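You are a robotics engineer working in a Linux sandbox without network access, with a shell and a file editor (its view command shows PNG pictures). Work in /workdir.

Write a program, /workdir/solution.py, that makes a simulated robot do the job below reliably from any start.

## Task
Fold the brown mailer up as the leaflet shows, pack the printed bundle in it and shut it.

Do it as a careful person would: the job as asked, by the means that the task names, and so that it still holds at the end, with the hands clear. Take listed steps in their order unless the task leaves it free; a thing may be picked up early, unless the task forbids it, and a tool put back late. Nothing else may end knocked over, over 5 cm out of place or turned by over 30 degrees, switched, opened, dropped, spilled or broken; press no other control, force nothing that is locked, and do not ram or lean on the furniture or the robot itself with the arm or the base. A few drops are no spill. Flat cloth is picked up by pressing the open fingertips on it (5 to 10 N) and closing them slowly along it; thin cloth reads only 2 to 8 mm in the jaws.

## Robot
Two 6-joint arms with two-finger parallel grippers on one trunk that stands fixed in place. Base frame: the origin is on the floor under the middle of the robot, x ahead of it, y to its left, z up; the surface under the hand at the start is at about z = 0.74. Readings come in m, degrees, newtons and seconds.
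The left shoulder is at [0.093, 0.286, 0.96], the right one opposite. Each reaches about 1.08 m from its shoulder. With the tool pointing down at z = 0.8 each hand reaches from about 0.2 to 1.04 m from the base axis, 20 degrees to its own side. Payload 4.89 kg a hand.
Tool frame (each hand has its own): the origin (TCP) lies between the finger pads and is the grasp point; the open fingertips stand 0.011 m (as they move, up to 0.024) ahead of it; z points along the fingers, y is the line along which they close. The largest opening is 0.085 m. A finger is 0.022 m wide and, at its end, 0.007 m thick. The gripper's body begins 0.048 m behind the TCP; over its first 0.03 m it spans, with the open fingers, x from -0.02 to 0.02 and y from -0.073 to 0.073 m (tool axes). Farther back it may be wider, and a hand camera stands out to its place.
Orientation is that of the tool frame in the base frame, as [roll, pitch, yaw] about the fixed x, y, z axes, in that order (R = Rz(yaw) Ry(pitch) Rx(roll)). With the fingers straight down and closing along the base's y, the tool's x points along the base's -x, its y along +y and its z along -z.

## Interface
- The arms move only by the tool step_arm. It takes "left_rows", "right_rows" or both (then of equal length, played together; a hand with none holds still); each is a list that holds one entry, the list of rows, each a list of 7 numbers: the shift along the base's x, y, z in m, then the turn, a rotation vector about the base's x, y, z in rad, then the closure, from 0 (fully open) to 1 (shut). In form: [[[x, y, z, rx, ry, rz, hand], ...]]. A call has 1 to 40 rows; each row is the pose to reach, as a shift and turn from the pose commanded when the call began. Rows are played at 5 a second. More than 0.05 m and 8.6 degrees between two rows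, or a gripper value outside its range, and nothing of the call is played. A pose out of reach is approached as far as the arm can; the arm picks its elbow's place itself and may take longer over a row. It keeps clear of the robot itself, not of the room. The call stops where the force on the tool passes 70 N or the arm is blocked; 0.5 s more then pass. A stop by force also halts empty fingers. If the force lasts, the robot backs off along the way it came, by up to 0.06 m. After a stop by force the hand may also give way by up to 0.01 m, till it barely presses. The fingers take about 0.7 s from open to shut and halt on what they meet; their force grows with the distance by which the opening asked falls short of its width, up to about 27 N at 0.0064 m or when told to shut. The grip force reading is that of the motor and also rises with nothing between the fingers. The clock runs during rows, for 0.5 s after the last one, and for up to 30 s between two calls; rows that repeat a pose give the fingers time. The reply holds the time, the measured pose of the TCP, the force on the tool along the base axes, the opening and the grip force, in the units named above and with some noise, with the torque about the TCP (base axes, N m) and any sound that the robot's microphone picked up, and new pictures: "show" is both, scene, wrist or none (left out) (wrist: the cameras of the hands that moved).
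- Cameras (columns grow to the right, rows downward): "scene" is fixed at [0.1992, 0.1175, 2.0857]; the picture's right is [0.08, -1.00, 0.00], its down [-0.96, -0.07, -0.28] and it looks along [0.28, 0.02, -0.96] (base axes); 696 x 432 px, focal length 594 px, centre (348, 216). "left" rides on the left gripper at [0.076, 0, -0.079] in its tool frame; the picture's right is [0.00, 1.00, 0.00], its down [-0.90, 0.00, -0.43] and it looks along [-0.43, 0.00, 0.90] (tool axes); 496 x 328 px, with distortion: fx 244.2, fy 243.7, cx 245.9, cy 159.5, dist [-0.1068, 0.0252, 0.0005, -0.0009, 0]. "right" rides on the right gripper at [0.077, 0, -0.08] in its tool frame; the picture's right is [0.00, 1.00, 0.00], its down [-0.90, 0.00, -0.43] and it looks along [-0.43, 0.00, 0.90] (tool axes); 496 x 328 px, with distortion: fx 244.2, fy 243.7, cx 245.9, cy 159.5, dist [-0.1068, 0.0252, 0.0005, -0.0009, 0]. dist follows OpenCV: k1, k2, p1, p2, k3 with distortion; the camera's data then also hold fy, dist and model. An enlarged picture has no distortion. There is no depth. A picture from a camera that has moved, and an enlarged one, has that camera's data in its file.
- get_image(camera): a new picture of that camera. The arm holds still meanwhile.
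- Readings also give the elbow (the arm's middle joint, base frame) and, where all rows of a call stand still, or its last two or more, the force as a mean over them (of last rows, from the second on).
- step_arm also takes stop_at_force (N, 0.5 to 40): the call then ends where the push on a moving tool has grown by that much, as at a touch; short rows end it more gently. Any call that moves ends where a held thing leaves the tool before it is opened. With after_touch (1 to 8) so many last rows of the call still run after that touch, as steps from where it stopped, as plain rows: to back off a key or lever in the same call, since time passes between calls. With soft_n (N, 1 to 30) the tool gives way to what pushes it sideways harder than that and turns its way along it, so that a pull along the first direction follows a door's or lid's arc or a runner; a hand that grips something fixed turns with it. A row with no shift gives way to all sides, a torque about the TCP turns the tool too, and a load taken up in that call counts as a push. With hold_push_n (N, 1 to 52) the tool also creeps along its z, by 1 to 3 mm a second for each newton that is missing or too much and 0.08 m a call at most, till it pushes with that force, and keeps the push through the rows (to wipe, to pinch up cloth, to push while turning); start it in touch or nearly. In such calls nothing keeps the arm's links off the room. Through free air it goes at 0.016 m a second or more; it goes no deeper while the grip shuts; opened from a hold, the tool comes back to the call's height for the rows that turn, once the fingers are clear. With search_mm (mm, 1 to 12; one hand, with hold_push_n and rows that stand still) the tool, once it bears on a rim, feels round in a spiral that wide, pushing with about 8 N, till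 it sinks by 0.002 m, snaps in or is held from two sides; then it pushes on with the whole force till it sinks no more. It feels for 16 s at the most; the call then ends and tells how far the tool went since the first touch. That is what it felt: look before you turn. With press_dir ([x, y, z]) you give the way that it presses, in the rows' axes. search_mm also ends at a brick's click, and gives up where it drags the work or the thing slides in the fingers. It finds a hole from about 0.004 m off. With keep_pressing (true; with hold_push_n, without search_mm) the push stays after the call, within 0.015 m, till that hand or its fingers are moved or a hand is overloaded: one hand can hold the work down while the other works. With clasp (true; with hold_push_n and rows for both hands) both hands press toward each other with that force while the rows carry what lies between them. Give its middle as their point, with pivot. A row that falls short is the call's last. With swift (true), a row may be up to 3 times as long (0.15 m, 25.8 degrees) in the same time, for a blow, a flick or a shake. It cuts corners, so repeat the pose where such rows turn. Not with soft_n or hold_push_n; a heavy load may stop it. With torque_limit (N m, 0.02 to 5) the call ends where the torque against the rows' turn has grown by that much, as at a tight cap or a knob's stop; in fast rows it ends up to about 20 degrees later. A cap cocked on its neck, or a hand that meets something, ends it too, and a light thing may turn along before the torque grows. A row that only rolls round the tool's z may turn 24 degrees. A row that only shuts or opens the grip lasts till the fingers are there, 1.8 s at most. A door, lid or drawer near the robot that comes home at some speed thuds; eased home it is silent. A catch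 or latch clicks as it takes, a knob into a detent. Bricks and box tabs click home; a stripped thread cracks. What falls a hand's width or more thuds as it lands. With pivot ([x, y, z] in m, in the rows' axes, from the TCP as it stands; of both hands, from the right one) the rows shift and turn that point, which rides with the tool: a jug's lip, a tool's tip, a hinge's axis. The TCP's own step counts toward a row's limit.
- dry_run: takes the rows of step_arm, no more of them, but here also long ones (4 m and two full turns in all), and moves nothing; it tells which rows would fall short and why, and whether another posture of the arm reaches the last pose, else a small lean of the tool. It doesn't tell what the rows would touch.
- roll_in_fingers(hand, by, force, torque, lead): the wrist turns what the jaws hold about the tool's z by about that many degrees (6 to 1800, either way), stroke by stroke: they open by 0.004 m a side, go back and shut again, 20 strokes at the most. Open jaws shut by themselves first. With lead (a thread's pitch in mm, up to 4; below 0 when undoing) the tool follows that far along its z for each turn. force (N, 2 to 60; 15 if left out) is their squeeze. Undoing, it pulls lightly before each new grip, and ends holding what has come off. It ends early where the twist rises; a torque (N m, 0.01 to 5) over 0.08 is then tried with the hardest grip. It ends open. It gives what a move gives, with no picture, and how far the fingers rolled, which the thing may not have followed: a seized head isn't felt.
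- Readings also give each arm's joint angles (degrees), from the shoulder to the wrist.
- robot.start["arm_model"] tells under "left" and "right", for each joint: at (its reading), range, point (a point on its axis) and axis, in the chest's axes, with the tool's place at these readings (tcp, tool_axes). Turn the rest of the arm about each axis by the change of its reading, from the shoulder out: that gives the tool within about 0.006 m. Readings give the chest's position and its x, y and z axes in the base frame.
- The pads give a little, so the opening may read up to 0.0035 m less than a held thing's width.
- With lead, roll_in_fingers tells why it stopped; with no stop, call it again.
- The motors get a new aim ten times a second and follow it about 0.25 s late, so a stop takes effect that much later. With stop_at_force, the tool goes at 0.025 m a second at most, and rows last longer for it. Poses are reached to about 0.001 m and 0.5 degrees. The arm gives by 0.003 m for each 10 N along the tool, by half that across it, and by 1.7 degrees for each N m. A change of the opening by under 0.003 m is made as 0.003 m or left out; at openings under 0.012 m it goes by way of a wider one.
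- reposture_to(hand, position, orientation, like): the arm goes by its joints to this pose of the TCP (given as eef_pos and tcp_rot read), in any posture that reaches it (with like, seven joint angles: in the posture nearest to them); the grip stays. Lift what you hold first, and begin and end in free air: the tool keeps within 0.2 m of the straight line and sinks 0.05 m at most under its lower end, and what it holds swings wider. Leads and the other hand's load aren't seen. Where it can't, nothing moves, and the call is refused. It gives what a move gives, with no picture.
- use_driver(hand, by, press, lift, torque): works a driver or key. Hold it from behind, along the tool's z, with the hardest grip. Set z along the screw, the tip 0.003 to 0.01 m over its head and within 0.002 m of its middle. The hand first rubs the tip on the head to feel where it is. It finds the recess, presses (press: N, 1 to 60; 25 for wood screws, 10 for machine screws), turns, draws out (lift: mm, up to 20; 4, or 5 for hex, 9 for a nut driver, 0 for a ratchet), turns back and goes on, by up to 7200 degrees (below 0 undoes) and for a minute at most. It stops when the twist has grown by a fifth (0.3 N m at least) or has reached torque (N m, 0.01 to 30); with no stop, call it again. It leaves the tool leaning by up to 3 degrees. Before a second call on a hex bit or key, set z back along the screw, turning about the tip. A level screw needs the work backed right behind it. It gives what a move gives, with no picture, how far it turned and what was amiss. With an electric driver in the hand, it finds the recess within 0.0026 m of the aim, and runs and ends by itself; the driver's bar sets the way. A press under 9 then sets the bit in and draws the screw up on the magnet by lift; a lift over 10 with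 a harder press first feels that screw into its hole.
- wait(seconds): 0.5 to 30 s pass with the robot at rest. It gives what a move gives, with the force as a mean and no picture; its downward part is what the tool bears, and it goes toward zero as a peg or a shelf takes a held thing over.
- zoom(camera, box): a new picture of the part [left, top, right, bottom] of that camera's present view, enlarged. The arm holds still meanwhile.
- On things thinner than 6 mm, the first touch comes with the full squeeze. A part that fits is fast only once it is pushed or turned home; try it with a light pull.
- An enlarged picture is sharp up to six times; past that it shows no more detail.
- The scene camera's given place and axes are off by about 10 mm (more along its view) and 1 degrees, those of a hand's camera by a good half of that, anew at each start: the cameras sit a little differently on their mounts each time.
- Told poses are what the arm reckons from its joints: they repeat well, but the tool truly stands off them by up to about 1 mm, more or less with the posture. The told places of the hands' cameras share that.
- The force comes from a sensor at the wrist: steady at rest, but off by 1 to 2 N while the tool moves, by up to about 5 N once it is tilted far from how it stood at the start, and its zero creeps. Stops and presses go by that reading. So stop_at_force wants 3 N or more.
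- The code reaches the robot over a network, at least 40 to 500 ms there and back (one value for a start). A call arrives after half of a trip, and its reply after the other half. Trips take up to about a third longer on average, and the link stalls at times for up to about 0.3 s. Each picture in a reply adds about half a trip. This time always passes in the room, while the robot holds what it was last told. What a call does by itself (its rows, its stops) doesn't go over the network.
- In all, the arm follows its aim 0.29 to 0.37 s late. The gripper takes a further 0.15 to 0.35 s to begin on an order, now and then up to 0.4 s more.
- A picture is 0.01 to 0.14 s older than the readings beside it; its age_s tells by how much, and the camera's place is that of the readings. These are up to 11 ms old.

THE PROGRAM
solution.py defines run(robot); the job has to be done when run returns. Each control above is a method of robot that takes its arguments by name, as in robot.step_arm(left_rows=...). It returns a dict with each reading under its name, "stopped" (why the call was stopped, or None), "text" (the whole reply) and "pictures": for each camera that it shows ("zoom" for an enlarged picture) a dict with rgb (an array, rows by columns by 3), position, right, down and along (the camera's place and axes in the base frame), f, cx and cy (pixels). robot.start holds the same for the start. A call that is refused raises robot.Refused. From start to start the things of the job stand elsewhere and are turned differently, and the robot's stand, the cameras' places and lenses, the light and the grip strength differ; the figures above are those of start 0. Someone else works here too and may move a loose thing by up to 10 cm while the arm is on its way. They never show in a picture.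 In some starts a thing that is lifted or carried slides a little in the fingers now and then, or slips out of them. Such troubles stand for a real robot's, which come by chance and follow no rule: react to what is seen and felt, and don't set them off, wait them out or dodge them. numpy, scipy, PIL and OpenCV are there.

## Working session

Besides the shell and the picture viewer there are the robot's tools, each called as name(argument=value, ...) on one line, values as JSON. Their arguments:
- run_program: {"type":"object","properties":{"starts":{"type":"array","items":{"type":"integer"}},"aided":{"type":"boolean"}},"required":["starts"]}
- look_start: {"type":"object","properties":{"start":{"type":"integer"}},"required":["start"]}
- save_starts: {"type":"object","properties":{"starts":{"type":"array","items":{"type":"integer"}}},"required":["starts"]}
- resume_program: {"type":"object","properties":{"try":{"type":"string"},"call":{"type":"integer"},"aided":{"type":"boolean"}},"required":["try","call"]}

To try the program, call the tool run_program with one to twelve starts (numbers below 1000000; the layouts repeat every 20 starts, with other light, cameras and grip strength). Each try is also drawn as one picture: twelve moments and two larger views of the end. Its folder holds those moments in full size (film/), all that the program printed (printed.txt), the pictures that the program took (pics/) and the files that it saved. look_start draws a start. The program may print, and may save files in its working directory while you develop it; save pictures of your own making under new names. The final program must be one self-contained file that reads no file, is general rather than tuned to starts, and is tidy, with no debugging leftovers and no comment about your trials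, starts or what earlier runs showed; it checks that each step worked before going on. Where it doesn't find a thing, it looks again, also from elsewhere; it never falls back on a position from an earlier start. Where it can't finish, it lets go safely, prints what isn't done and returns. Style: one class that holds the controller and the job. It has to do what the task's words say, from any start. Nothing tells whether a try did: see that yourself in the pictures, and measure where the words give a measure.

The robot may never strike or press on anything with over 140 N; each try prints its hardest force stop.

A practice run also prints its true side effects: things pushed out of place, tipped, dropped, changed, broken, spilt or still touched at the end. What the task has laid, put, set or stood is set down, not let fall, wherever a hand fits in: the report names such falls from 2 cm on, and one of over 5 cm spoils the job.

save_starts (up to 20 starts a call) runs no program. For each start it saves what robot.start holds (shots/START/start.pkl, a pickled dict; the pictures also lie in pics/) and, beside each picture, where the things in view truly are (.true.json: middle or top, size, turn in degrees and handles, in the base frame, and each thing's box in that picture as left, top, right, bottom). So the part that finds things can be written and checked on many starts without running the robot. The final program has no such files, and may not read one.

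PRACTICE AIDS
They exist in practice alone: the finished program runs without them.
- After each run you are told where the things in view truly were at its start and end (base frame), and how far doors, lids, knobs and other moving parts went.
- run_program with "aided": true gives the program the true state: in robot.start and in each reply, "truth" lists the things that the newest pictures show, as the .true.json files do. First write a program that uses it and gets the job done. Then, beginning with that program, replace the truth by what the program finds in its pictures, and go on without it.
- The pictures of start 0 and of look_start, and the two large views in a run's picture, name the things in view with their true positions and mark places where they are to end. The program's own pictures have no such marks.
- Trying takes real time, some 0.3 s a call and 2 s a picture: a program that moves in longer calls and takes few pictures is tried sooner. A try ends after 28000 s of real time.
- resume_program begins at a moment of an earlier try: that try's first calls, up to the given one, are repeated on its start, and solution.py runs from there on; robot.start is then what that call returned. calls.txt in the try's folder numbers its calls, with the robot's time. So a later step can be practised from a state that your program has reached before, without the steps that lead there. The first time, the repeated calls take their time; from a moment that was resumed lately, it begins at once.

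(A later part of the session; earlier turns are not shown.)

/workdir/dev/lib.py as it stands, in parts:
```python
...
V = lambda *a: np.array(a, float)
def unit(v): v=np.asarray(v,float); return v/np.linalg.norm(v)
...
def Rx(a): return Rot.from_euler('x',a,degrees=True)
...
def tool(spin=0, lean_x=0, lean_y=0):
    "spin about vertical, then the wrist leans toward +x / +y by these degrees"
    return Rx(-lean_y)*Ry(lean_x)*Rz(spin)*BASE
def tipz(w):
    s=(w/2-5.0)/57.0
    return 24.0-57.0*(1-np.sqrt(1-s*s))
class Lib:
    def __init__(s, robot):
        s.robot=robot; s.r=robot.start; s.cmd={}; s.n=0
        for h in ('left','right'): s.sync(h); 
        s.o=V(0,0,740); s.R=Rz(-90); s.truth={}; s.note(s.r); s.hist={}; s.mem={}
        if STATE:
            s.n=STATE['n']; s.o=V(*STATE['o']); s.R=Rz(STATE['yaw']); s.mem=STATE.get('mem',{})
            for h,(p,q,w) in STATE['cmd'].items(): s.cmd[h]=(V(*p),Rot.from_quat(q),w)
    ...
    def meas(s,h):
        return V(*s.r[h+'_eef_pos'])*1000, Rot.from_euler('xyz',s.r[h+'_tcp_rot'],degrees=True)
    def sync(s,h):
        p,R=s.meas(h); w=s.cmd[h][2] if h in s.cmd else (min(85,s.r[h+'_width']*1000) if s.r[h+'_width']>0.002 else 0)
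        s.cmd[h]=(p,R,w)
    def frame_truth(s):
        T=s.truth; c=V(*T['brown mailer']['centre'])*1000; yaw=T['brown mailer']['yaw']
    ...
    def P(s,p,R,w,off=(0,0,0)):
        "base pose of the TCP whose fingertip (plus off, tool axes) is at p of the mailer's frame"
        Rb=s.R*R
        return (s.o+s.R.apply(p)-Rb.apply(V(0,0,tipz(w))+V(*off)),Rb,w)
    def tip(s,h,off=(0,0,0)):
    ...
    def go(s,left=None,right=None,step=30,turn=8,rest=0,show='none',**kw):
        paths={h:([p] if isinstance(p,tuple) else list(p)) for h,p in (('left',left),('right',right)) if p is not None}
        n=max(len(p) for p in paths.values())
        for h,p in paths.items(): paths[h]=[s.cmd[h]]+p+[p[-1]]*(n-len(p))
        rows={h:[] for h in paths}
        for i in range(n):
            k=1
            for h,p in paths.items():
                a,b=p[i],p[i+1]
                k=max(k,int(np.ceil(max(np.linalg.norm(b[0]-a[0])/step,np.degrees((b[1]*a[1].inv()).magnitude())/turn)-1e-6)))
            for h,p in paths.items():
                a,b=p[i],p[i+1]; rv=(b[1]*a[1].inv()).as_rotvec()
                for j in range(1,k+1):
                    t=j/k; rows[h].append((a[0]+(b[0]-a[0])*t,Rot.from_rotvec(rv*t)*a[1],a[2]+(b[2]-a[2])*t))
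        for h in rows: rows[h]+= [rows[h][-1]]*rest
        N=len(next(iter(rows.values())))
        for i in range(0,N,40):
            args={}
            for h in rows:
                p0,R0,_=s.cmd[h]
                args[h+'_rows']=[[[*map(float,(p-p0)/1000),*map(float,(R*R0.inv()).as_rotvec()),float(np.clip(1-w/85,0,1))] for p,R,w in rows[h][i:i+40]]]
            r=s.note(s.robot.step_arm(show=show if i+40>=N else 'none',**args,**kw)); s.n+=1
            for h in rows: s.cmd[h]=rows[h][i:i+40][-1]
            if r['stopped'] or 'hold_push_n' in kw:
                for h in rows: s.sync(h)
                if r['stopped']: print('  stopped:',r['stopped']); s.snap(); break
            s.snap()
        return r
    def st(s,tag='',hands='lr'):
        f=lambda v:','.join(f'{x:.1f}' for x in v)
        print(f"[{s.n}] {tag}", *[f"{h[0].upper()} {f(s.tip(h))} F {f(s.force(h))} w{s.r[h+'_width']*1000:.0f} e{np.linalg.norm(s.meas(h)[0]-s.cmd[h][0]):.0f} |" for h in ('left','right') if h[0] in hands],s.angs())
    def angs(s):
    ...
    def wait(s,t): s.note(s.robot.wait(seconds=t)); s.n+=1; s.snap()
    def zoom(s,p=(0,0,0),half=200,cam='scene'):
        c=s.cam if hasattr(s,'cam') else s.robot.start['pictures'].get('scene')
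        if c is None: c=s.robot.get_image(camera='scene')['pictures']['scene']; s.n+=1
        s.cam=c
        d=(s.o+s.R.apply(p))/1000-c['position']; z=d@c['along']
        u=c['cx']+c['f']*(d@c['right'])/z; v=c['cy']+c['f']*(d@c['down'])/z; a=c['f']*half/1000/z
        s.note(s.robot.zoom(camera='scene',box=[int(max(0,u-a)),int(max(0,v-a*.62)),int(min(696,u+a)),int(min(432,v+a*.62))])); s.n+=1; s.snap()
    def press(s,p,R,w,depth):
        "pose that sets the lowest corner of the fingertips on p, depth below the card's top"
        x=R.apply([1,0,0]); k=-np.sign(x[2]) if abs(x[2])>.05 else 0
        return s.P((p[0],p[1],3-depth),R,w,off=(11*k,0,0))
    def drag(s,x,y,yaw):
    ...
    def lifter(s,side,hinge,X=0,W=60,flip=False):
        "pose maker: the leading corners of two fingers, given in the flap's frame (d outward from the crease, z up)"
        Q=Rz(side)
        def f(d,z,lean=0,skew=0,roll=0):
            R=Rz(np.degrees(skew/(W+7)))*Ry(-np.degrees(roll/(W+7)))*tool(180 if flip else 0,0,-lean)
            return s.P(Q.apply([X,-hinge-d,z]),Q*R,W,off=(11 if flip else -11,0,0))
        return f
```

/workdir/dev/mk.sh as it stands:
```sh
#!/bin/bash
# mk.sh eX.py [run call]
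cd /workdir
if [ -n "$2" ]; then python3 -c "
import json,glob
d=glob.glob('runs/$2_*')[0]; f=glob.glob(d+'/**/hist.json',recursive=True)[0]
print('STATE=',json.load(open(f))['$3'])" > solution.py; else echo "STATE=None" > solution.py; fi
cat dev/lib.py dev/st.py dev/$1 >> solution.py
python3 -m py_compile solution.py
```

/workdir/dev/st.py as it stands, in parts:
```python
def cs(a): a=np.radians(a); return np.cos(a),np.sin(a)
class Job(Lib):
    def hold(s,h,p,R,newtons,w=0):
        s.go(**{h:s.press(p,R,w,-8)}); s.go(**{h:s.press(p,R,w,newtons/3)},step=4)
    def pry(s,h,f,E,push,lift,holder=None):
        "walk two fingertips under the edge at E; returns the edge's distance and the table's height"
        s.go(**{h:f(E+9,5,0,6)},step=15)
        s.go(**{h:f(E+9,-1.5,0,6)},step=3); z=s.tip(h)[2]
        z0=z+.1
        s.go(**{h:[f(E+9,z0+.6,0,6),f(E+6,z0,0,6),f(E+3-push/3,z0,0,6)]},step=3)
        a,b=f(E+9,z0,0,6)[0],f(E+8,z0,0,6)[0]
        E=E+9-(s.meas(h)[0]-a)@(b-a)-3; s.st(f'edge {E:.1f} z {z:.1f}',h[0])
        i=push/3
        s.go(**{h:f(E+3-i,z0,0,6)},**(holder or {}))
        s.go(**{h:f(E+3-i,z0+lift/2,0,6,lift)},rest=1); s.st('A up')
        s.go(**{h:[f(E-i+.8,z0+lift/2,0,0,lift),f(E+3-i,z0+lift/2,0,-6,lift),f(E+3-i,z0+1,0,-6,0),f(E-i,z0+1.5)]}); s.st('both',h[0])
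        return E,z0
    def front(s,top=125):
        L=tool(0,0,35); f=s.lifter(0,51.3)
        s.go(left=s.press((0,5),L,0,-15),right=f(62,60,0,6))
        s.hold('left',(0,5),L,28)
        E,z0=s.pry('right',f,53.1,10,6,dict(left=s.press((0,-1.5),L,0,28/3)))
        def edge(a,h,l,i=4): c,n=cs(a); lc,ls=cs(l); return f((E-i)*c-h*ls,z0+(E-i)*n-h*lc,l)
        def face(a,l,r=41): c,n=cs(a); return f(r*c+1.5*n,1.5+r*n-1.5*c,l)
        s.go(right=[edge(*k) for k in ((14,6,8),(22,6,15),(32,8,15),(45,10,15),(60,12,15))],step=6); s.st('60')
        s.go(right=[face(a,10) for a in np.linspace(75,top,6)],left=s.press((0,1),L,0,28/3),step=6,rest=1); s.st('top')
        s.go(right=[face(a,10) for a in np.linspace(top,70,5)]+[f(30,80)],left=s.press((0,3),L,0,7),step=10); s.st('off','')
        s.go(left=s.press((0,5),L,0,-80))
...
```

resume_program(try="018_start4", call=43, aided=true)

```text
start 4: the program ran to its end; ended at 172 s after 23 calls; force stops 0; side effects: pk box is still touched; picture: runs/019_start4/film.png
truly, at the start (base frame, m): brown mailer middle [0.452, 0.171, 0.741], turned -97.0 degrees; printed bundle middle [0.529, -0.143, 0.766], turned -156.0 degrees; brown mailer inside top [0.456, 0.17, 0.743], turned -97.0 degrees; bundle board middle [0.529, -0.143, 0.743], turned 114.0 degrees; brown mailer right lid wing middle [0.589, 0.017, 0.741], turned to 0.0 degrees (shut 90.0, open 0.0); brown mailer right back ear middle [0.51, 0.016, 0.741], turned to 0.0 degrees (shut 90.0, open 0.0); brown mailer right inner wall middle [0.425, -0.04, 0.741], turned to 0.0 degrees (shut 90.0, open 0.0); brown mailer right wall top middle [0.429, -0.012, 0.741], turned to 0.0 degrees (shut 90.0, open 0.0); brown mailer right outer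 wall middle [0.433, 0.018, 0.741], turned to -0.0 degrees (shut 90.0, open 0.0); brown mailer left back ear middle [0.547, 0.306, 0.741], turned to 0.0 degrees (shut 90.0, open 0.0); brown mailer left lid wing middle [0.623, 0.285, 0.741], turned to 0.0 degrees (shut 90.0, open 0.0); brown mailer left outer wall middle [0.472, 0.324, 0.741], turned to -0.0 degrees (shut 90.0, open 0.0); brown mailer left wall top middle [0.476, 0.353, 0.741], turned to 0.0 degrees (shut 90.0, open 0.0); brown mailer left inner wall middle [0.479, 0.382, 0.741], turned to 0.0 degrees (shut 90.0, open 0.0); brown mailer right front ear middle [0.358, 0.036, 0.741], turned to -0.0 degrees (shut 90.0, open 0.0); mailer leaflet middle [0.826, 0.299, 0.873], turned -84.0 degrees
truly, at the end (base frame, m): brown mailer middle [0.407, 0.216, 0.741], turned -90.0 degrees; printed bundle middle [0.529, -0.143, 0.766], turned -156.0 degrees; brown mailer inside top [0.411, 0.216, 0.743], turned -90.0 degrees; brown mailer left outer wall middle [0.408, 0.37, 0.742], turned to 0.9 degrees (shut 90.0, open 0.0); brown mailer front wall middle [0.354, 0.216, 0.768], turned to 85.3 degrees (shut 90.0, open 0.0); brown mailer left back ear middle [0.484, 0.362, 0.742], turned to 0.7 degrees (shut 90.0, open 0.0); brown mailer left wall top middle [0.408, 0.4, 0.742], turned to 0.1 degrees (shut 90.0, open 0.0); brown mailer left front ear middle [0.338, 0.356, 0.765], turned to -44.9 degrees (shut 90.0, open 0.0); brown mailer left inner wall middle [0.408, 0.429, 0.743], turned to -0.0 degrees (shut 90.0, open 0.0); brown mailer back wall middle [0.486, 0.216, 0.742], turned to 0.1 degrees (shut 90.0, open 0.0); brown mailer left lid wing middle [0.563, 0.351, 0.742], turned to 0.1 degrees (shut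 90.0, open 0.0); brown mailer right front ear middle [0.338, 0.076, 0.765], turned to -44.9 degrees (shut 90.0, open 0.0); brown mailer right outer wall middle [0.407, 0.062, 0.742], turned to 0.1 degrees (shut 90.0, open 0.0); brown mailer right back ear middle [0.484, 0.069, 0.742], turned to 0.0 degrees (shut 90.0, open 0.0); brown mailer lid middle [0.562, 0.216, 0.742], turned to -0.1 degrees (shut 90.0, open 0.0); brown mailer right wall top middle [0.407, 0.032, 0.742], turned to 0.1 degrees (shut 90.0, open 0.0)
truly, parts that move: brown mailer right lid wing turns from 90 (shut) to 0 (open) degrees: 0 at the start, 0 to 0 on the way, 0 at the end; brown mailer right back ear turns from 90 (shut) to 0 (open) degrees: 0 at the start, 0 to 0 on the way, 0 at the end; brown mailer right inner wall turns from 90 (shut) to 0 (open) degrees: 0 at the start, 0 to 0 on the way, -0 at the end; brown mailer right wall top turns from 90 (shut) to 0 (open) degrees: 0 at the start, 0 to 0.1 on the way, 0.1 at the end; brown mailer right outer wall turns from 90 (shut) to 0 (open) degrees: -0 at the start, -0 to 0.1 on the way, 0.1 at the end; brown mailer left back ear turns from 90 (shut) to 0 (open) degrees: 0 at the start, 0 to 0.7 on the way, 0.7 at the end; brown mailer left lid wing turns from 90 (shut) to 0 (open) degrees: 0 at the start, 0 to 0.1 on the way, 0.1 at the end; brown mailer left outer wall turns from 90 (shut) to 0 (open) degrees: -0 at the start, -0 to 0.9 on the way, 0.9 at the end
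frame [403.4 215.2 740. ] -91.59
[47] 150 R 20.8,-27.6,25.2 F 1.8,-8.6,10.7 w0 e4 | box 0,2,1 y-91 t0 FW=143 LFE=-18 RFE=-18
[48] off box 0,2,1 y-91 t0 FW=79 LFE=-6 RFE=-6
[50] 150 R 20.1,-26.3,24.5 F 1.2,-6.3,8.3 w0 e3 | box 0,3,1 y-90 t0 FW=144 LFE=-23 RFE=-23
[51] off box 0,3,1 y-90 t0 FW=86 LFE=-10 RFE=-10
[52] 165 R 20.0,-22.8,18.4 F 3.8,-9.8,16.9 w0 e7 | box 0,4,1 y-90 t0 FW=153 LFE=-49 LBE=1 RFE=-49 LOW=1
[53] off box 0,4,1 y-90 t0 FW=89 LFE=-31 LBE=1 RFE=-31 LOW=1
[54] 180 R 20.3,-20.7,12.8 F 6.8,-10.4,30.0 w0 e12 | box 0,4,1 y-90 t0 FW=162 LFE=-79 LBE=1 RFE=-79 LOW=1
[55] off box 0,4,1 y-90 t0 FW=93 LFE=-39 LBE=1 RFE=-39 LOW=1
[57] 190 R 20.2,-20.4,12.3 F 11.3,-13.2,43.6 w0 e18 | box -1,4,1 y-90 t0 FW=162 LFE=-79 LBE=1 RFE=-79 LOW=1
[58] off box -1,4,1 y-90 t0 FW=97 LFE=-45 LBE=1 RFE=-45 LOW=1
[59] 20s box -1,4,1 y-90 t0 FW=97 LFE=-45 LBE=1 RFE=-45 LOW=1
[61] back -20 R 20.4,-17.3,41.3 F 0.1,-0.2,0.1 w0 e3 | box -1,4,1 y-90 t0 FW=97 LFE=-45 LBE=1 RFE=-45 LOW=1
[62]  box -1,4,1 y-90 t0 FW=97 LFE=-45 LBE=1 RFE=-45 LOW=1
[63] back -10 R 20.8,-27.1,41.4 F 0.8,0.0,0.0 w0 e3 | box -1,4,1 y-90 t0 FW=97 LFE=-45 LBE=1 RFE=-45 LOW=1
[64]  box -1,4,1 y-90 t0 FW=97 LFE=-45 LBE=1 RFE=-45 LOW=1
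[65] back 0 R 20.4,-38.0,41.0 F -0.0,0.7,-0.2 w0 e2 | box -1,4,1 y-90 t0 FW=85 LFE=-45 LBE=1 RFE=-45 LOW=1
[66]  box -1,4,1 y-90 t0 FW=85 LFE=-45 LBE=1 RFE=-45 LOW=1
```

```bash
cd /workdir
cat > dev/e2.py <<'E'
def run(robot):
    s=Job(robot)
    s.go(left=s.press((-100,25),tool(90,-45),0,-90),right=s.P((60,-90,140),tool(),0)); s.frame_truth()
    H=tool(-90,55); X=70; f=s.lifter(180,51.3,-X,flip=True); hp=(150,-10)
    s.go(right=[s.P((170,-40,130),tool(-45,25),0),s.press(hp,H,0,-70)],left=[s.P((-50,150,130),tool(),60),f(208,80,0,6)])
    s.hold('right',hp,H,34)
    E,z0=s.pry('left',f,199.2,5,8)
    def edge(a,h,l,i=3): c,n=cs(a); lc,ls=cs(l); return f((E-i)*c-h*ls,z0+(E-i)*n-h*lc,l)
    def face(a,l,r=41): c,n=cs(a); return f(r*c+1.5*n,1.5+r*n-1.5*c,l)
    for k in ((5,7,12,1.5),(10,7,22,1.5),(17,7,25,2),(25,7,28,2.5),(33,10,30,3),(45,25,30,3),(60,40,30,3)):
        s.go(left=edge(*k),step=10); s.st(str(k[0]),'l')
    s.go(left=[face(70,32,150),face(85,28,100),face(85,28,41)],step=20); s.st('85','l')
    lean=lambda a:np.clip(113-a,10,55)
    for top,t in ((112,0),(112,10),(112,30),(112,60),(145,0),(145,20)):
        s.go(left=[face(a,lean(a)) for a in np.linspace(85,top,7)],step=8,rest=1)
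        for k in range(int(np.ceil(t/30))): s.wait(min(t,30))
        s.st(f'{top} {t}s','l')
        s.go(left=[face(a,lean(a)) for a in np.linspace(top,58,7)],step=12,rest=3); s.st('off','')
    s.go(left=face(58,55,100)); s.go(left=s.P((-50,200,200),tool(180,0,20),60),right=s.press(hp,H,0,-90)); s.frame_truth(); s.st('end','')
E
dev/mk.sh e2.py 019 51
```

```text
(no output)
```

resume_program(try="019_start4", call=51, aided=true)

```text
start 4: the program ran to its end; ended at 307 s after 37 calls; force stops 0; side effects: none; picture: runs/020_start4/film.png
truly, at the start (base frame, m): brown mailer middle [0.452, 0.171, 0.741], turned -97.0 degrees; printed bundle middle [0.529, -0.143, 0.766], turned -156.0 degrees; brown mailer inside top [0.456, 0.17, 0.743], turned -97.0 degrees; bundle board middle [0.529, -0.143, 0.743], turned 114.0 degrees; brown mailer right lid wing middle [0.589, 0.017, 0.741], turned to 0.0 degrees (shut 90.0, open 0.0); brown mailer right back ear middle [0.51, 0.016, 0.741], turned to 0.0 degrees (shut 90.0, open 0.0); brown mailer right inner wall middle [0.425, -0.04, 0.741], turned to 0.0 degrees (shut 90.0, open 0.0); brown mailer right wall top middle [0.429, -0.012, 0.741], turned to 0.0 degrees (shut 90.0, open 0.0); brown mailer right outer wall middle [0.433, 0.018, 0.741], turned to -0.0 degrees (shut 90.0, open 0.0); brown mailer left back ear middle [0.547, 0.306, 0.741], turned to 0.0 degrees (shut 90.0, open 0.0); brown mailer left lid wing middle [0.623, 0.285, 0.741], turned to 0.0 degrees (shut 90.0, open 0.0); brown mailer left outer wall middle [0.472, 0.324, 0.741], turned to -0.0 degrees (shut 90.0, open 0.0); brown mailer left wall top middle [0.476, 0.353, 0.741], turned to 0.0 degrees (shut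 90.0, open 0.0); brown mailer left inner wall middle [0.479, 0.382, 0.741], turned to 0.0 degrees (shut 90.0, open 0.0); brown mailer right front ear middle [0.358, 0.036, 0.741], turned to -0.0 degrees (shut 90.0, open 0.0); mailer leaflet middle [0.826, 0.299, 0.873], turned -84.0 degrees
truly, at the end (base frame, m): brown mailer middle [0.377, 0.212, 0.741], turned -84.0 degrees; printed bundle middle [0.529, -0.143, 0.766], turned -156.0 degrees; brown mailer inside top [0.381, 0.213, 0.743], turned -84.0 degrees; brown mailer right lid wing middle [0.483, 0.089, 0.808], turned to -13.8 degrees (shut 90.0, open 0.0); brown mailer right front ear middle [0.33, 0.06, 0.764], turned to -10.2 degrees (shut 90.0, open 0.0); brown mailer right outer wall middle [0.394, 0.059, 0.741], turned to -0.0 degrees (shut 90.0, open 0.0); brown mailer right wall top middle [0.397, 0.03, 0.742], turned to 0.3 degrees (shut 90.0, open 0.0); brown mailer right inner wall middle [0.4, 0.001, 0.742], turned to -0.0 degrees (shut 90.0, open 0.0); brown mailer right back ear middle [0.468, 0.075, 0.75], turned to 0.8 degrees (shut 90.0, open 0.0); brown mailer tuck flap middle [0.443, 0.22, 0.876], turned to -1.2 degrees (shut 90.0, open 0.0); brown mailer lid middle [0.464, 0.222, 0.806], turned to 88.9 degrees (shut 90.0, open 0.0); brown mailer front wall middle [0.318, 0.206, 0.766], turned to 71.4 degrees (shut 90.0, open 0.0); brown mailer back wall middle [0.454, 0.221, 0.75], turned to 18.3 degrees (shut 90.0, open 0.0); brown mailer left lid wing middle [0.453, 0.356, 0.808], turned to -13.8 degrees (shut 90.0, open 0.0); mailer leaflet middle [0.826, 0.299, 0.873], turned -84.0 degrees; bundle board middle [0.529, -0.143, 0.743], turned 114.0 degrees
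truly, parts that move: brown mailer right lid wing turns from 90 (shut) to 0 (open) degrees: 0 at the start, -29.6 to 0 on the way, -13.8 at the end; brown mailer right back ear turns from 90 (shut) to 0 (open) degrees: 0 at the start, 0 to 0.8 on the way, 0.8 at the end; brown mailer right inner wall turns from 90 (shut) to 0 (open) degrees: 0 at the start, 0 to 0 on the way, -0 at the end; brown mailer right wall top turns from 90 (shut) to 0 (open) degrees: 0 at the start, 0 to 0.3 on the way, 0.3 at the end; brown mailer right outer wall turns from 90 (shut) to 0 (open) degrees: -0 at the start, -0 to 0.1 on the way, -0 at the end; brown mailer left back ear turns from 90 (shut) to 0 (open) degrees: 0 at the start, 0 to 0.1 on the way, 0.1 at the end; brown mailer left lid wing turns from 90 (shut) to 0 (open) degrees: 0 at the start, -29.6 to 0.1 on the way, -13.8 at the end; brown mailer left outer wall turns from 90 (shut) to 0 (open) degrees: -0 at the start, -0 to 0.1 on the way, 0.1 at the end
40. ] -90.46
[58] edge 199.5 z 0.5 L 69.2,264.9,2.0 F -0.1,6.4,0.3 w60 e2 | box -0,-0,2 y-90 t0 FW=86
[60] A up L 69.0,264.3,5.8 F -0.6,3.3,-0.6 w60 e2 | R 144.3,-7.3,11.5 F 2.3,-1.7,34.7 w0 e11 | box -0,-0,2 y-90 t0 FW=86 BW=2 L=1
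[61] both L 70.5,261.4,3.2 F 0.6,3.1,0.2 w60 e2 | box -0,-0,2 y-90 t0 FW=86 L=1
[62] 5 L 68.9,259.8,9.9 F -1.0,6.4,0.7 w60 e2 | box -0,-1,2 y-90 t0 FW=86 BW=2 L=2
[63] 10 L 68.7,257.2,26.2 F -2.2,8.6,0.7 w60 e4 | box -0,-1,2 y-90 t0 FW=86 BW=4 L=5 TF=1
[64] 17 L 68.4,250.8,49.7 F -1.9,11.1,2.5 w60 e4 | box -0,-2,1 y-90 t0 FW=86 BW=8 L=10 TF=3
[65] 25 L 68.6,240.0,75.1 F -4.1,9.3,3.3 w61 e5 | box -0,-2,2 y-90 t0 FW=86 BW=11 L=16 TF=6
[66] 33 L 68.5,224.0,96.2 F -2.8,8.9,5.5 w61 e4 | box -0,-2,1 y-90 t0 FW=86 BW=8 L=30 TF=7
[67] 45 L 68.4,191.3,118.3 F -2.9,10.1,11.7 w61 e7 | box -0,-2,2 y-90 t0 FW=86 L=55 TF=7
[68] 60 L 67.7,142.2,138.0 F -5.9,5.7,18.8 w62 e8 | box -0,-2,2 y-90 t0 FW=86 L=76 TF=7
[69] 85 L 70.4,67.1,40.5 F 0.1,1.3,11.6 w60 e3 | box -0,-2,1 y-90 t0 FW=86 BW=2 L=137 TF=1 LLW=-2 RLW=-2 RBE=1
[70] 112 0s L 70.1,50.7,41.2 F 0.2,7.3,8.0 w60 e4 | box -0,-2,1 y-90 t0 FW=86 BW=23 L=139 TF=1 LLW=-8 RLW=-8 RBE=1
[71] off box -0,-2,2 y-90 t0 FW=86 L=134 TF=1 LLW=-3 RLW=-3 RBE=1
[73] 112 10s L 70.4,49.7,40.5 F 1.6,5.3,7.4 w60 e3 | box -0,-2,1 y-89 t0 FW=86 BW=26 L=139 TF=1 LLW=-8 RLW=-8 RBE=1
[74] off box -0,-2,1 y-89 t0 FW=86 L=134 TF=1 LLW=-3 RLW=-3 RBE=1
[76] 112 30s L 70.0,49.8,40.7 F 0.3,5.0,6.4 w60 e3 | box -0,-3,1 y-89 t0 FW=86 BW=28 L=138 TF=1 LLW=-7 RLW=-7 RBE=1
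[77] off box -0,-3,2 y-89 t0 FW=86 L=134 TF=1 LLW=-2 RLW=-2 RBE=1
[80] 112 60s L 69.9,49.2,40.7 F 0.5,4.2,6.7 w60 e3 | box -0,-4,1 y-89 t0 FW=86 BW=28 L=138 TF=1 LLW=-6 RLW=-6 RBE=1
[81] off box -0,-4,1 y-89 t0 FW=86 L=134 TF=1 LLW=-2 RLW=-2 RBE=1
[82] 145 0s L 70.8,37.3,37.6 F -0.5,12.2,32.6 w62 e15 | box -0,-4,1 y-89 t0 FW=72 BW=45 L=141 TF=-1 LLW=-12 RLW=-12 RBE=1
  stopped: stopped in row 6 (left hand): the held thing left the tool; the commanded pose is now the measured one
[83] off box -0,-4,1 y-89 t0 FW=71 BW=21 L=134 TF=-1 LLW=-3 RLW=-3 RBE=1
[85] 145 20s L 70.2,34.7,31.8 F -0.6,9.1,21.9 w60 e9 | box 3,-28,1 y-84 t0 FW=71 BW=26 L=146 TF=-1 LLW=-30 RLW=-30 RBE=1
  stopped: stopped in row 5 (left hand): the held thing left the tool; the commanded pose is now the measured one
[86] off box 3,-28,1 y-84 t0 FW=71 BW=18 L=131 TF=-1 LLW=-14 RLW=-14 RBE=1
frame [377.  212.4 740. ] -83.73
[88] end box 0,-0,1 y-84 t0 FW=71 BW=18 L=89 TF=-1 LLW=-14 RLW=-14 RBE=1
```

```bash
cd /workdir
python3 - <<'E'
t=open('/workdir/dev/lib.py').read()
t+='''
    def touch(s,p,R,d,w=0):
        "pose whose fingertips' outermost point along d lies on p"
        k=np.clip(R.inv().apply(unit(d))[:2]*8,-1,1)
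        return s.P(p,R,w,off=(11*k[0],(w/2+7)*k[1],0))
'''
open('/workdir/dev/lib.py','w').write(t)
E
cat > dev/e2.py <<'E'
def run(robot):
    s=Job(robot)
    s.go(left=s.press((-100,25),tool(90,-45),0,-90),right=s.P((45,-90,120),tool(),0)); s.frame_truth()
    def pinch(g,a,w,r=16,X=45,dz=0):
        gc,gs=cs(g); c,n=cs(a+g); return s.P((X,51.3-102.6*gc-r*c,1.5+102.6*gs+r*n+dz),tool(90,0,a+g-90),w)
    H=tool(-90,-20,35); hp=(-45,70); a=86
    s.go(right=[pinch(0,a,30,90)],left=s.press(hp,H,0,-70))
    s.go(right=pinch(0,a,30)); s.hold('left',hp,H,28)
    s.go(right=pinch(0,a,0),rest=2); s.st('pinched')
    for g,a in ((10,86),(20,86),(35,80),(55,72)):
        s.go(right=pinch(g,a,0),step=8,turn=4); s.st(f'g{g}','r')
    s.go(right=[pinch(40,78,0),pinch(27,82,0)],step=8,turn=4); s.st('back')
    s.go(left=[s.press(hp,H,0,-10),s.P((-120,120,190),tool(-90,-10,30),0)])
    s.go(right=[pinch(g,86,0) for g in (20,13,6,0)]+[pinch(0,86,0,dz=-5)],step=8,turn=4); s.st('down','r')
    X=-30
    def face(a,l,r=41): c,n=cs(a); return s.touch((X,51.3+r*c+1.5*n,1.5+r*n-1.5*c),tool(-90,0,l),(0,-n,c))
    def edge(a,h,l): c,n=cs(a); lc,ls=cs(l); return s.touch((X,51.3+199*c-h*ls,199*n-h*lc),tool(-90,0,l),(0,-1,0))
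    s.go(left=[s.P((X,262,170),tool(-90,0,25),0),s.P((X,256,60),tool(-90,0,25),0)]); s.st('behind','l')
    s.go(left=[edge(28,25,28),edge(40,25,32),edge(55,25,36),edge(70,25,38)],step=15); s.st('70')
    s.go(left=[face(80,40,160),face(85,38,100),face(85,38,41)],step=20); s.st('85')
    for a in (105,120,132,145):
        s.go(left=face(a,35),step=5,rest=1); s.st(f'{a}')
    s.wait(20); s.st('dwell'); s.zoom((0,0,60))
    s.go(left=[face(a,35+(145-a)*.3) for a in np.linspace(145,90,7)],step=8,rest=3); s.st('90')
    s.go(left=face(80,60),step=8,rest=3); s.st('80')
E
dev/mk.sh e2.py 019 51
```

```text
(no output)
```

resume_program(try="019_start4", call=51, aided=true)

```text
start 4: the program ran to its end; ended at 176 s after 25 calls; force stops 0; side effects: pk box front is still touched; pk box lid is still touched; picture: runs/021_start4/film.png
truly, at the start (base frame, m): brown mailer middle [0.452, 0.171, 0.741], turned -97.0 degrees; printed bundle middle [0.529, -0.143, 0.766], turned -156.0 degrees; brown mailer inside top [0.456, 0.17, 0.743], turned -97.0 degrees; bundle board middle [0.529, -0.143, 0.743], turned 114.0 degrees; brown mailer right lid wing middle [0.589, 0.017, 0.741], turned to 0.0 degrees (shut 90.0, open 0.0); brown mailer right back ear middle [0.51, 0.016, 0.741], turned to 0.0 degrees (shut 90.0, open 0.0); brown mailer right inner wall middle [0.425, -0.04, 0.741], turned to 0.0 degrees (shut 90.0, open 0.0); brown mailer right wall top middle [0.429, -0.012, 0.741], turned to 0.0 degrees (shut 90.0, open 0.0); brown mailer right outer wall middle [0.433, 0.018, 0.741], turned to -0.0 degrees (shut 90.0, open 0.0); brown mailer left back ear middle [0.547, 0.306, 0.741], turned to 0.0 degrees (shut 90.0, open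 0.0); brown mailer left lid wing middle [0.623, 0.285, 0.741], turned to 0.0 degrees (shut 90.0, open 0.0); brown mailer left outer wall middle [0.472, 0.324, 0.741], turned to -0.0 degrees (shut 90.0, open 0.0); brown mailer left wall top middle [0.476, 0.353, 0.741], turned to 0.0 degrees (shut 90.0, open 0.0); brown mailer left inner wall middle [0.479, 0.382, 0.741], turned to 0.0 degrees (shut 90.0, open 0.0); brown mailer right front ear middle [0.358, 0.036, 0.741], turned to -0.0 degrees (shut 90.0, open 0.0); mailer leaflet middle [0.826, 0.299, 0.873], turned -84.0 degrees
truly, at the end (base frame, m): brown mailer middle [0.407, 0.216, 0.758], turned -90.0 degrees; printed bundle middle [0.529, -0.143, 0.766], turned -156.0 degrees; brown mailer inside top [0.41, 0.216, 0.761], turned -90.0 degrees; brown mailer back wall middle [0.469, 0.216, 0.797], turned to 40.5 degrees (shut 90.0, open 0.0); brown mailer front wall middle [0.356, 0.217, 0.768], turned to 104.2 degrees (shut 90.0, open 0.0); brown mailer lid middle [0.507, 0.215, 0.864], turned to 2.2 degrees (shut 90.0, open 0.0); brown mailer right front ear middle [0.351, 0.071, 0.766], turned to -10.2 degrees (shut 90.0, open 0.0); brown mailer left back ear middle [0.47, 0.362, 0.796], turned to 0.0 degrees (shut 90.0, open 0.0); brown mailer right outer wall middle [0.405, 0.062, 0.759], turned to 3.4 degrees (shut 90.0, open 0.0); brown mailer left lid wing middle [0.508, 0.35, 0.864], turned to 0.2 degrees (shut 90.0, open 0.0); brown mailer tuck flap middle [0.533, 0.215, 0.93], turned to 24.0 degrees (shut 90.0, open 0.0); brown mailer right back ear middle [0.467, 0.07, 0.796], turned to 0.8 degrees (shut 90.0, open 0.0); brown mailer left outer wall middle [0.408, 0.37, 0.759], turned to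 2.0 degrees (shut 90.0, open 0.0); brown mailer right inner wall middle [0.403, 0.004, 0.763], turned to -0.0 degrees (shut 90.0, open 0.0); brown mailer left wall top middle [0.408, 0.4, 0.76], turned to 0.1 degrees (shut 90.0, open 0.0); brown mailer left front ear middle [0.353, 0.363, 0.766], turned to -10.2 degrees (shut 90.0, open 0.0)
truly, parts that move: brown mailer right lid wing turns from 90 (shut) to 0 (open) degrees: 0 at the start, 0 to 0.1 on the way, 0.1 at the end; brown mailer right back ear turns from 90 (shut) to 0 (open) degrees: 0 at the start, 0 to 1 on the way, 0.8 at the end; brown mailer right inner wall turns from 90 (shut) to 0 (open) degrees: 0 at the start, 0 to 0 on the way, -0 at the end; brown mailer right wall top turns from 90 (shut) to 0 (open) degrees: 0 at the start, 0 to 0.1 on the way, 0.1 at the end; brown mailer right outer wall turns from 90 (shut) to 0 (open) degrees: -0 at the start, -0 to 3.8 on the way, 3.4 at the end; brown mailer left back ear turns from 90 (shut) to 0 (open) degrees: 0 at the start, -0.6 to 0.2 on the way, 0 at the end; brown mailer left lid wing turns from 90 (shut) to 0 (open) degrees: 0 at the start, 0 to 0.2 on the way, 0.2 at the end; brown mailer left outer wall turns from 90 (shut) to 0 (open) degrees: -0 at the start, -0 to 4 on the way, 2 at the end
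frame [406.2 215.6 740. ] -90.46
[57] pinched L -34.8,72.2,6.3 F 0.0,-2.5,32.8 w0 e9 | R 45.3,-51.9,15.9 F -0.2,-4.8,0.4 w3 e2 | box -0,1,2 y-90 t0 FW=86 LFE=-10 RFE=-10
[58] g10 R 45.8,-47.6,33.2 F 0.8,-5.0,-1.4 w3 e2 | box 1,2,10 y-90 t10 FW=87 BW=10 LFE=-10 RFE=-10 LOW=2 ROW=2
[59] g20 R 46.0,-40.3,49.7 F -0.2,-3.4,-3.7 w3 e2 | box 1,4,19 y-90 t19 FW=87 BW=19 LFE=-10 RFE=-10 LOW=3 ROW=3
[60] g35 R 46.2,-25.5,72.6 F 1.4,-4.0,-3.1 w3 e3 | box 1,11,31 y-90 t34 FW=81 BW=34 LFE=-10 RFE=-10 LOW=4 ROW=3
[61] g55 R 46.1,2.5,96.7 F 0.9,-7.0,-1.5 w3 e2 | box 0,24,44 y-90 t54 FW=73 BW=54 LFE=-10 LBE=-1 RFE=-10 LOW=4 ROW=3
[62] back L -34.8,73.4,6.3 F -0.2,0.2,31.8 w0 e10 | R 46.3,-32.8,62.0 F 2.1,-3.2,0.0 w3 e3 | box 1,8,25 y-90 t27 FW=82 BW=27 LFE=-10 RFE=-10 LOW=4 ROW=4
[64] down R 45.0,-49.6,16.0 F 1.8,-1.9,11.4 w3 e5 | box 1,4,1 y-91 t0 FW=86 BW=21 LFE=-10 RFE=-10 LOW=1 ROW=1
[65] behind L -30.5,255.4,60.5 F 0.0,-0.1,1.1 w0 e1 | box -0,4,2 y-91 t0 FW=86 BW=21 LFE=-10 RFE=-10 ROW=1
[66] 70 L -30.2,110.3,164.1 F -0.6,3.3,3.8 w0 e1 | R 44.5,-51.0,15.7 F 0.8,-3.9,9.5 w3 e4 | box -0,2,4 y-90 t3 FW=89 BW=56 L=12 TF=33 LFE=-10 RFE=-10 ROW=1
[67] 85 L -30.0,61.6,37.8 F -0.0,1.1,1.9 w0 e0 | R 44.4,-50.6,15.7 F -0.8,-4.1,10.0 w3 e4 | box -0,-1,19 y-90 t19 FW=105 BW=58 L=6 TF=24 RFE=-10 RBE=0 LOW=3 ROW=3
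[68] 105 L -30.0,48.7,38.2 F -1.0,2.8,2.1 w0 e1 | R 44.3,-50.6,15.8 F 0.6,-3.3,7.8 w3 e4 | box -0,-4,25 y-90 t27 FW=113 BW=58 L=6 TF=24 LFE=-10 RFE=-10 RBE=0 LOW=3 ROW=3
[69] 120 L -30.0,38.0,34.7 F 0.8,2.2,2.0 w0 e1 | R 44.3,-50.7,15.8 F -0.3,-4.5,10.6 w3 e4 | box -1,-6,29 y-90 t33 FW=118 BW=57 L=5 LFE=-10 RFE=-10 RBE=0 LOW=3 ROW=3
[70] 132 L -30.0,31.3,29.7 F 0.2,1.9,2.8 w0 e1 | R 44.2,-50.7,15.9 F 0.6,-4.5,10.1 w3 e4 | box -1,-8,32 y-90 t36 FW=122 BW=57 L=3 LFE=-10 RFE=-10 RBE=0 LOW=3 ROW=3
[71] 145 L -30.4,19.8,27.4 F 0.8,2.7,2.9 w0 e2 | R 44.2,-51.0,15.9 F 0.7,-5.9,12.3 w3 e4 | box -1,-14,39 y-90 t46 FW=132 BW=48 L=2 LFE=-10 RFE=-10 RBE=1 LOW=3 ROW=3
[72] dwell L -30.4,18.9,27.1 F 0.5,1.5,1.7 w0 e1 | R 44.4,-50.1,15.8 F -0.1,-2.6,9.1 w3 e4 | box -1,-14,40 y-90 t48 FW=133 BW=46 L=2 LFE=-10 RFE=-10 RBE=1 LOW=2 ROW=3
[75] 90 L -30.4,57.6,36.9 F 0.1,-0.6,1.6 w0 e1 | R 44.5,-49.5,15.7 F -0.4,-1.5,10.3 w3 e4 | box -0,-1,23 y-90 t25 FW=110 BW=41 L=2 TF=24 RFE=-10 RBE=1 LOW=2 ROW=3
[76] 80 L -30.2,63.4,35.8 F -0.9,-1.2,1.1 w0 e0 | R 44.5,-49.5,15.6 F 0.7,-1.2,7.0 w3 e4 | box -0,1,18 y-90 t19 FW=104 BW=40 L=2 TF=24 RFE=-10 RBE=1 LOW=2 ROW=3
```

```bash
cd /workdir
python3 - <<'E'
t=open('/workdir/dev/lib.py').read()
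t=t.replace("""        Rb=s.R*R
        return (s.o+s.R.apply(p)-Rb""","""        if s.m<0:
            p=V(-p[0],p[1],p[2]); off=V(off[0],-off[1],off[2]); R=Rot.from_matrix(np.diag([-1,1,1])@R.as_matrix()@np.diag([1,-1,1]))
        Rb=s.R*R
        return (s.o+s.R.apply(p)-Rb""")
t=t.replace("s.hist={}; s.mem={}","s.hist={}; s.mem={}; s.m=1")
t=t.replace("""        paths={h:([p] if""","""        if s.m<0: left,right=right,left
        paths={h:([p] if""")
t=t.replace("""        p,R=s.meas(h)
        return s.R.inv().apply(p+R.apply(V(0,0,tipz(s.r[h+'_width']*1000))+V(*off))-s.o)
    def force(s,h): return s.R.inv().apply(s.r[h+'_contact_force'])""","""        h=s.H(h); p,R=s.meas(h)
        return s.R.inv().apply(p+R.apply(V(0,0,tipz(s.r[h+'_width']*1000))+V(*off))-s.o)*V(s.m,1,1)
    def H(s,h): return h if s.m>0 else {'left':'right','right':'left'}[h]
    def force(s,h): return s.R.inv().apply(s.r[s.H(h)+'_contact_force'])*V(s.m,1,1)""")
t=t.replace("w{s.r[h+'_width']*1000:.0f} e{np.linalg.norm(s.meas(h)[0]-s.cmd[h][0]):.0f}","w{s.r[s.H(h)+'_width']*1000:.0f} e{np.linalg.norm(s.meas(s.H(h))[0]-s.cmd[s.H(h)][0]):.0f}")
t=t.replace("f=lambda v:','.join(f'{x:.1f}' for x in v)","f=lambda v:','.join(f'{x:.0f}' for x in v)")
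open('/workdir/dev/lib.py','w').write(t)
t=open('/workdir/dev/st.py').read()
t=t[:t.index("    def front(")].replace("(s.meas(h)[0]-a)","(s.meas(s.H(h))[0]-a)")
t+='''    def front(s,top=150,dwell=15):
        L=tool(-90,0,35); f=s.lifter(0,51.3)
        s.go(left=s.press((0,8),L,0,-15),right=f(62,60,0,6))
        s.hold('left',(0,8),L,30)
        E,z0=s.pry('right',f,53.1,10,6,dict(left=s.press((0,2),L,0,10)))
        def edge(a,h,l,i=4): c,n=cs(a); lc,ls=cs(l); return f((E-i)*c-h*ls,z0+(E-i)*n-h*lc,l)
        def face(a,l,r=41): c,n=cs(a); return f(r*c+1.5*n,1.5+r*n-1.5*c,l)
        s.go(right=[edge(*k) for k in ((14,6,8),(22,6,15),(32,8,15),(45,10,15),(60,12,15))],step=6); s.st('60','r')
        s.go(right=[face(a,10) for a in np.linspace(75,top,8)],left=s.press((0,4),L,0,10),step=8); s.wait(dwell); s.st('top')
        s.go(right=[face(a,10) for a in np.linspace(top,65,6)]+[f(40,80)],left=s.press((0,6),L,0,8),step=15); s.st('off','')
        s.go(left=s.press((0,8),L,0,-80))
    def crack(s,a=85):
        def pinch(g,a,w,r=16,X=50,dz=0):
            gc,gs=cs(g); c,n=cs(a+g); return s.P((X,51.3-102.6*gc-r*c,1.5+102.6*gs+r*n+dz),Rx(90-a-g)*tool(90,15),w)
        H=tool(-90,-20,35); hp=(-45,70)
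        s.go(right=[pinch(0,a,30,90)],left=s.press(hp,H,0,-70))
        s.go(right=pinch(0,a,30)); s.hold('left',hp,H,28)
        s.go(right=pinch(0,a,0),rest=2); s.st('pinched','r')
        s.go(right=[pinch(g,a-g*.2,0) for g in np.linspace(0,78,8)[1:]],step=12,turn=6); s.st('cracked','r')
        s.go(right=[pinch(g,a-g*.2,0) for g in (65,52,38)],step=12,turn=6)
        s.go(left=[s.press(hp,H,0,-10),s.P((-110,130,170),tool(-120,-15,30),0)])
        s.go(right=[pinch(g,a-g*.2,0) for g in (28,19,9,0)]+[pinch(0,a,0,dz=-2)],step=12,turn=6,left=s.P((-110,170,230),tool(-180,0,20),0)); s.st('down','r')
        s.go(left=[s.P((0,270,200),tool(-180,0,15),0),s.P((70,265,110),tool(-180,0,20),0),s.under(20,22),s.under(28,25)])
        s.go(right=[pinch(0,a,30),pinch(0,a,30),pinch(0,a,30)]); s.go(right=pinch(0,a,30,90)); s.st('free','l')
    def under(s,a,l,r=177,X=70):
        c,n=cs(a); return s.touch((X,51.3+r*c+1.5*n,1.5+r*n-1.5*c),tool(-180,0,l),(0,-1,0))
    def back(s,top=149,dwell=15):
        H=tool(-90,55); hp=(150,-10)
        s.go(right=[s.P((130,-50,120),tool(0,20),0),s.P((160,-10,90),tool(-90,40),0),s.press(hp,H,0,-30)])
        s.hold('right',hp,H,34)
        s.go(left=[s.under(a,l) for a,l in ((40,27),(55,30),(70,32))],step=20); s.st('70','l')
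        s.go(left=[s.under(80,32,150),s.under(85,30,100),s.under(85,30,41)],step=20); s.st('85','l')
        lean=lambda a:np.clip(115-a,10,55)
        s.go(left=[s.under(a,lean(a),41) for a in np.linspace(95,top,6)],step=8); s.st('top'); s.wait(dwell); s.st('top','l')
        s.go(left=[s.under(a,lean(a),41) for a in np.linspace(top,72,6)]+[s.P((70,110,40),tool(-180,0,40),0)],step=12); s.st('off','')
        s.go(left=[s.P((70,150,230),tool(-180,0,20),0),s.P((-60,120,260),tool(-90),0),s.P((-120,0,200),tool(0,-20),0)],right=[s.press(hp,H,0,-70),s.P((190,-10,130),tool(0,10),0)])
    def ear(s,back,top=165,dwell=10):
        k=-1 if back else 1
        def at(e,r=30,gap=0,z=22):
            c,n=cs(e); u=V(c,k*n,0); d=V(-n,k*c,0)
            R=tool(90,np.interp(e,(60,160),(28,5)),-np.interp(e,(60,160),(20,30))) if back else tool()
            ax=-R.apply([0,0,1]); up=ax/ax[2]*(46-z); up[2]=0
            t=np.clip(up@d/4,0,1)
            sup=abs(R.apply([1,0,0])@d)*11+abs(R.apply([0,1,0])@d)*7
            return s.P(V(123.9,-51.3*k,z)+u*r-d*(1.5+sup+gap)-up*t,R,0)
        s.go(right=[at(-20,32,6,110)] if not back else [s.P((215,30,90),tool(90,20,-10),0),s.P((205,75,45),tool(90,28,-20),0)]); s.go(right=at(-20,32,6))
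        s.go(right=[at(e) for e in np.linspace(0,90,7)],step=10); s.st('90','r')
        s.go(right=[at(e) for e in np.linspace(105,top,5)],step=10); s.wait(dwell); s.st('top','r')
        s.go(right=[at(e) for e in np.linspace(top,75,6)]+[at(75,30,8),at(75,30,8,100)],step=15); s.st('off','')
    def floor_hold(s,n=28,x=-10):
        H=tool(0,-22); s.go(left=s.press((x,0),H,0,-90)); s.hold('left',(x,0),H,n)
    def floor_free(s,x=-10):
        s.go(left=[s.press((x,0),tool(0,-22),0,-90),s.P((-170,-10,130),tool(0,-10),0)])
'''
open('/workdir/dev/st.py','w').write(t)
E
cat > dev/e3.py <<'E'
def run(robot):
    s=Job(robot); s.frame_truth()
    s.drag(390,220,-90)
    s.front(); s.frame_truth()
    s.crack(); s.frame_truth()
    s.back(); s.frame_truth()
    s.floor_hold(); s.ear(False); s.ear(True)
    s.zoom((0,0,60))
E
dev/mk.sh e3.py
```

```text
(no output)
```

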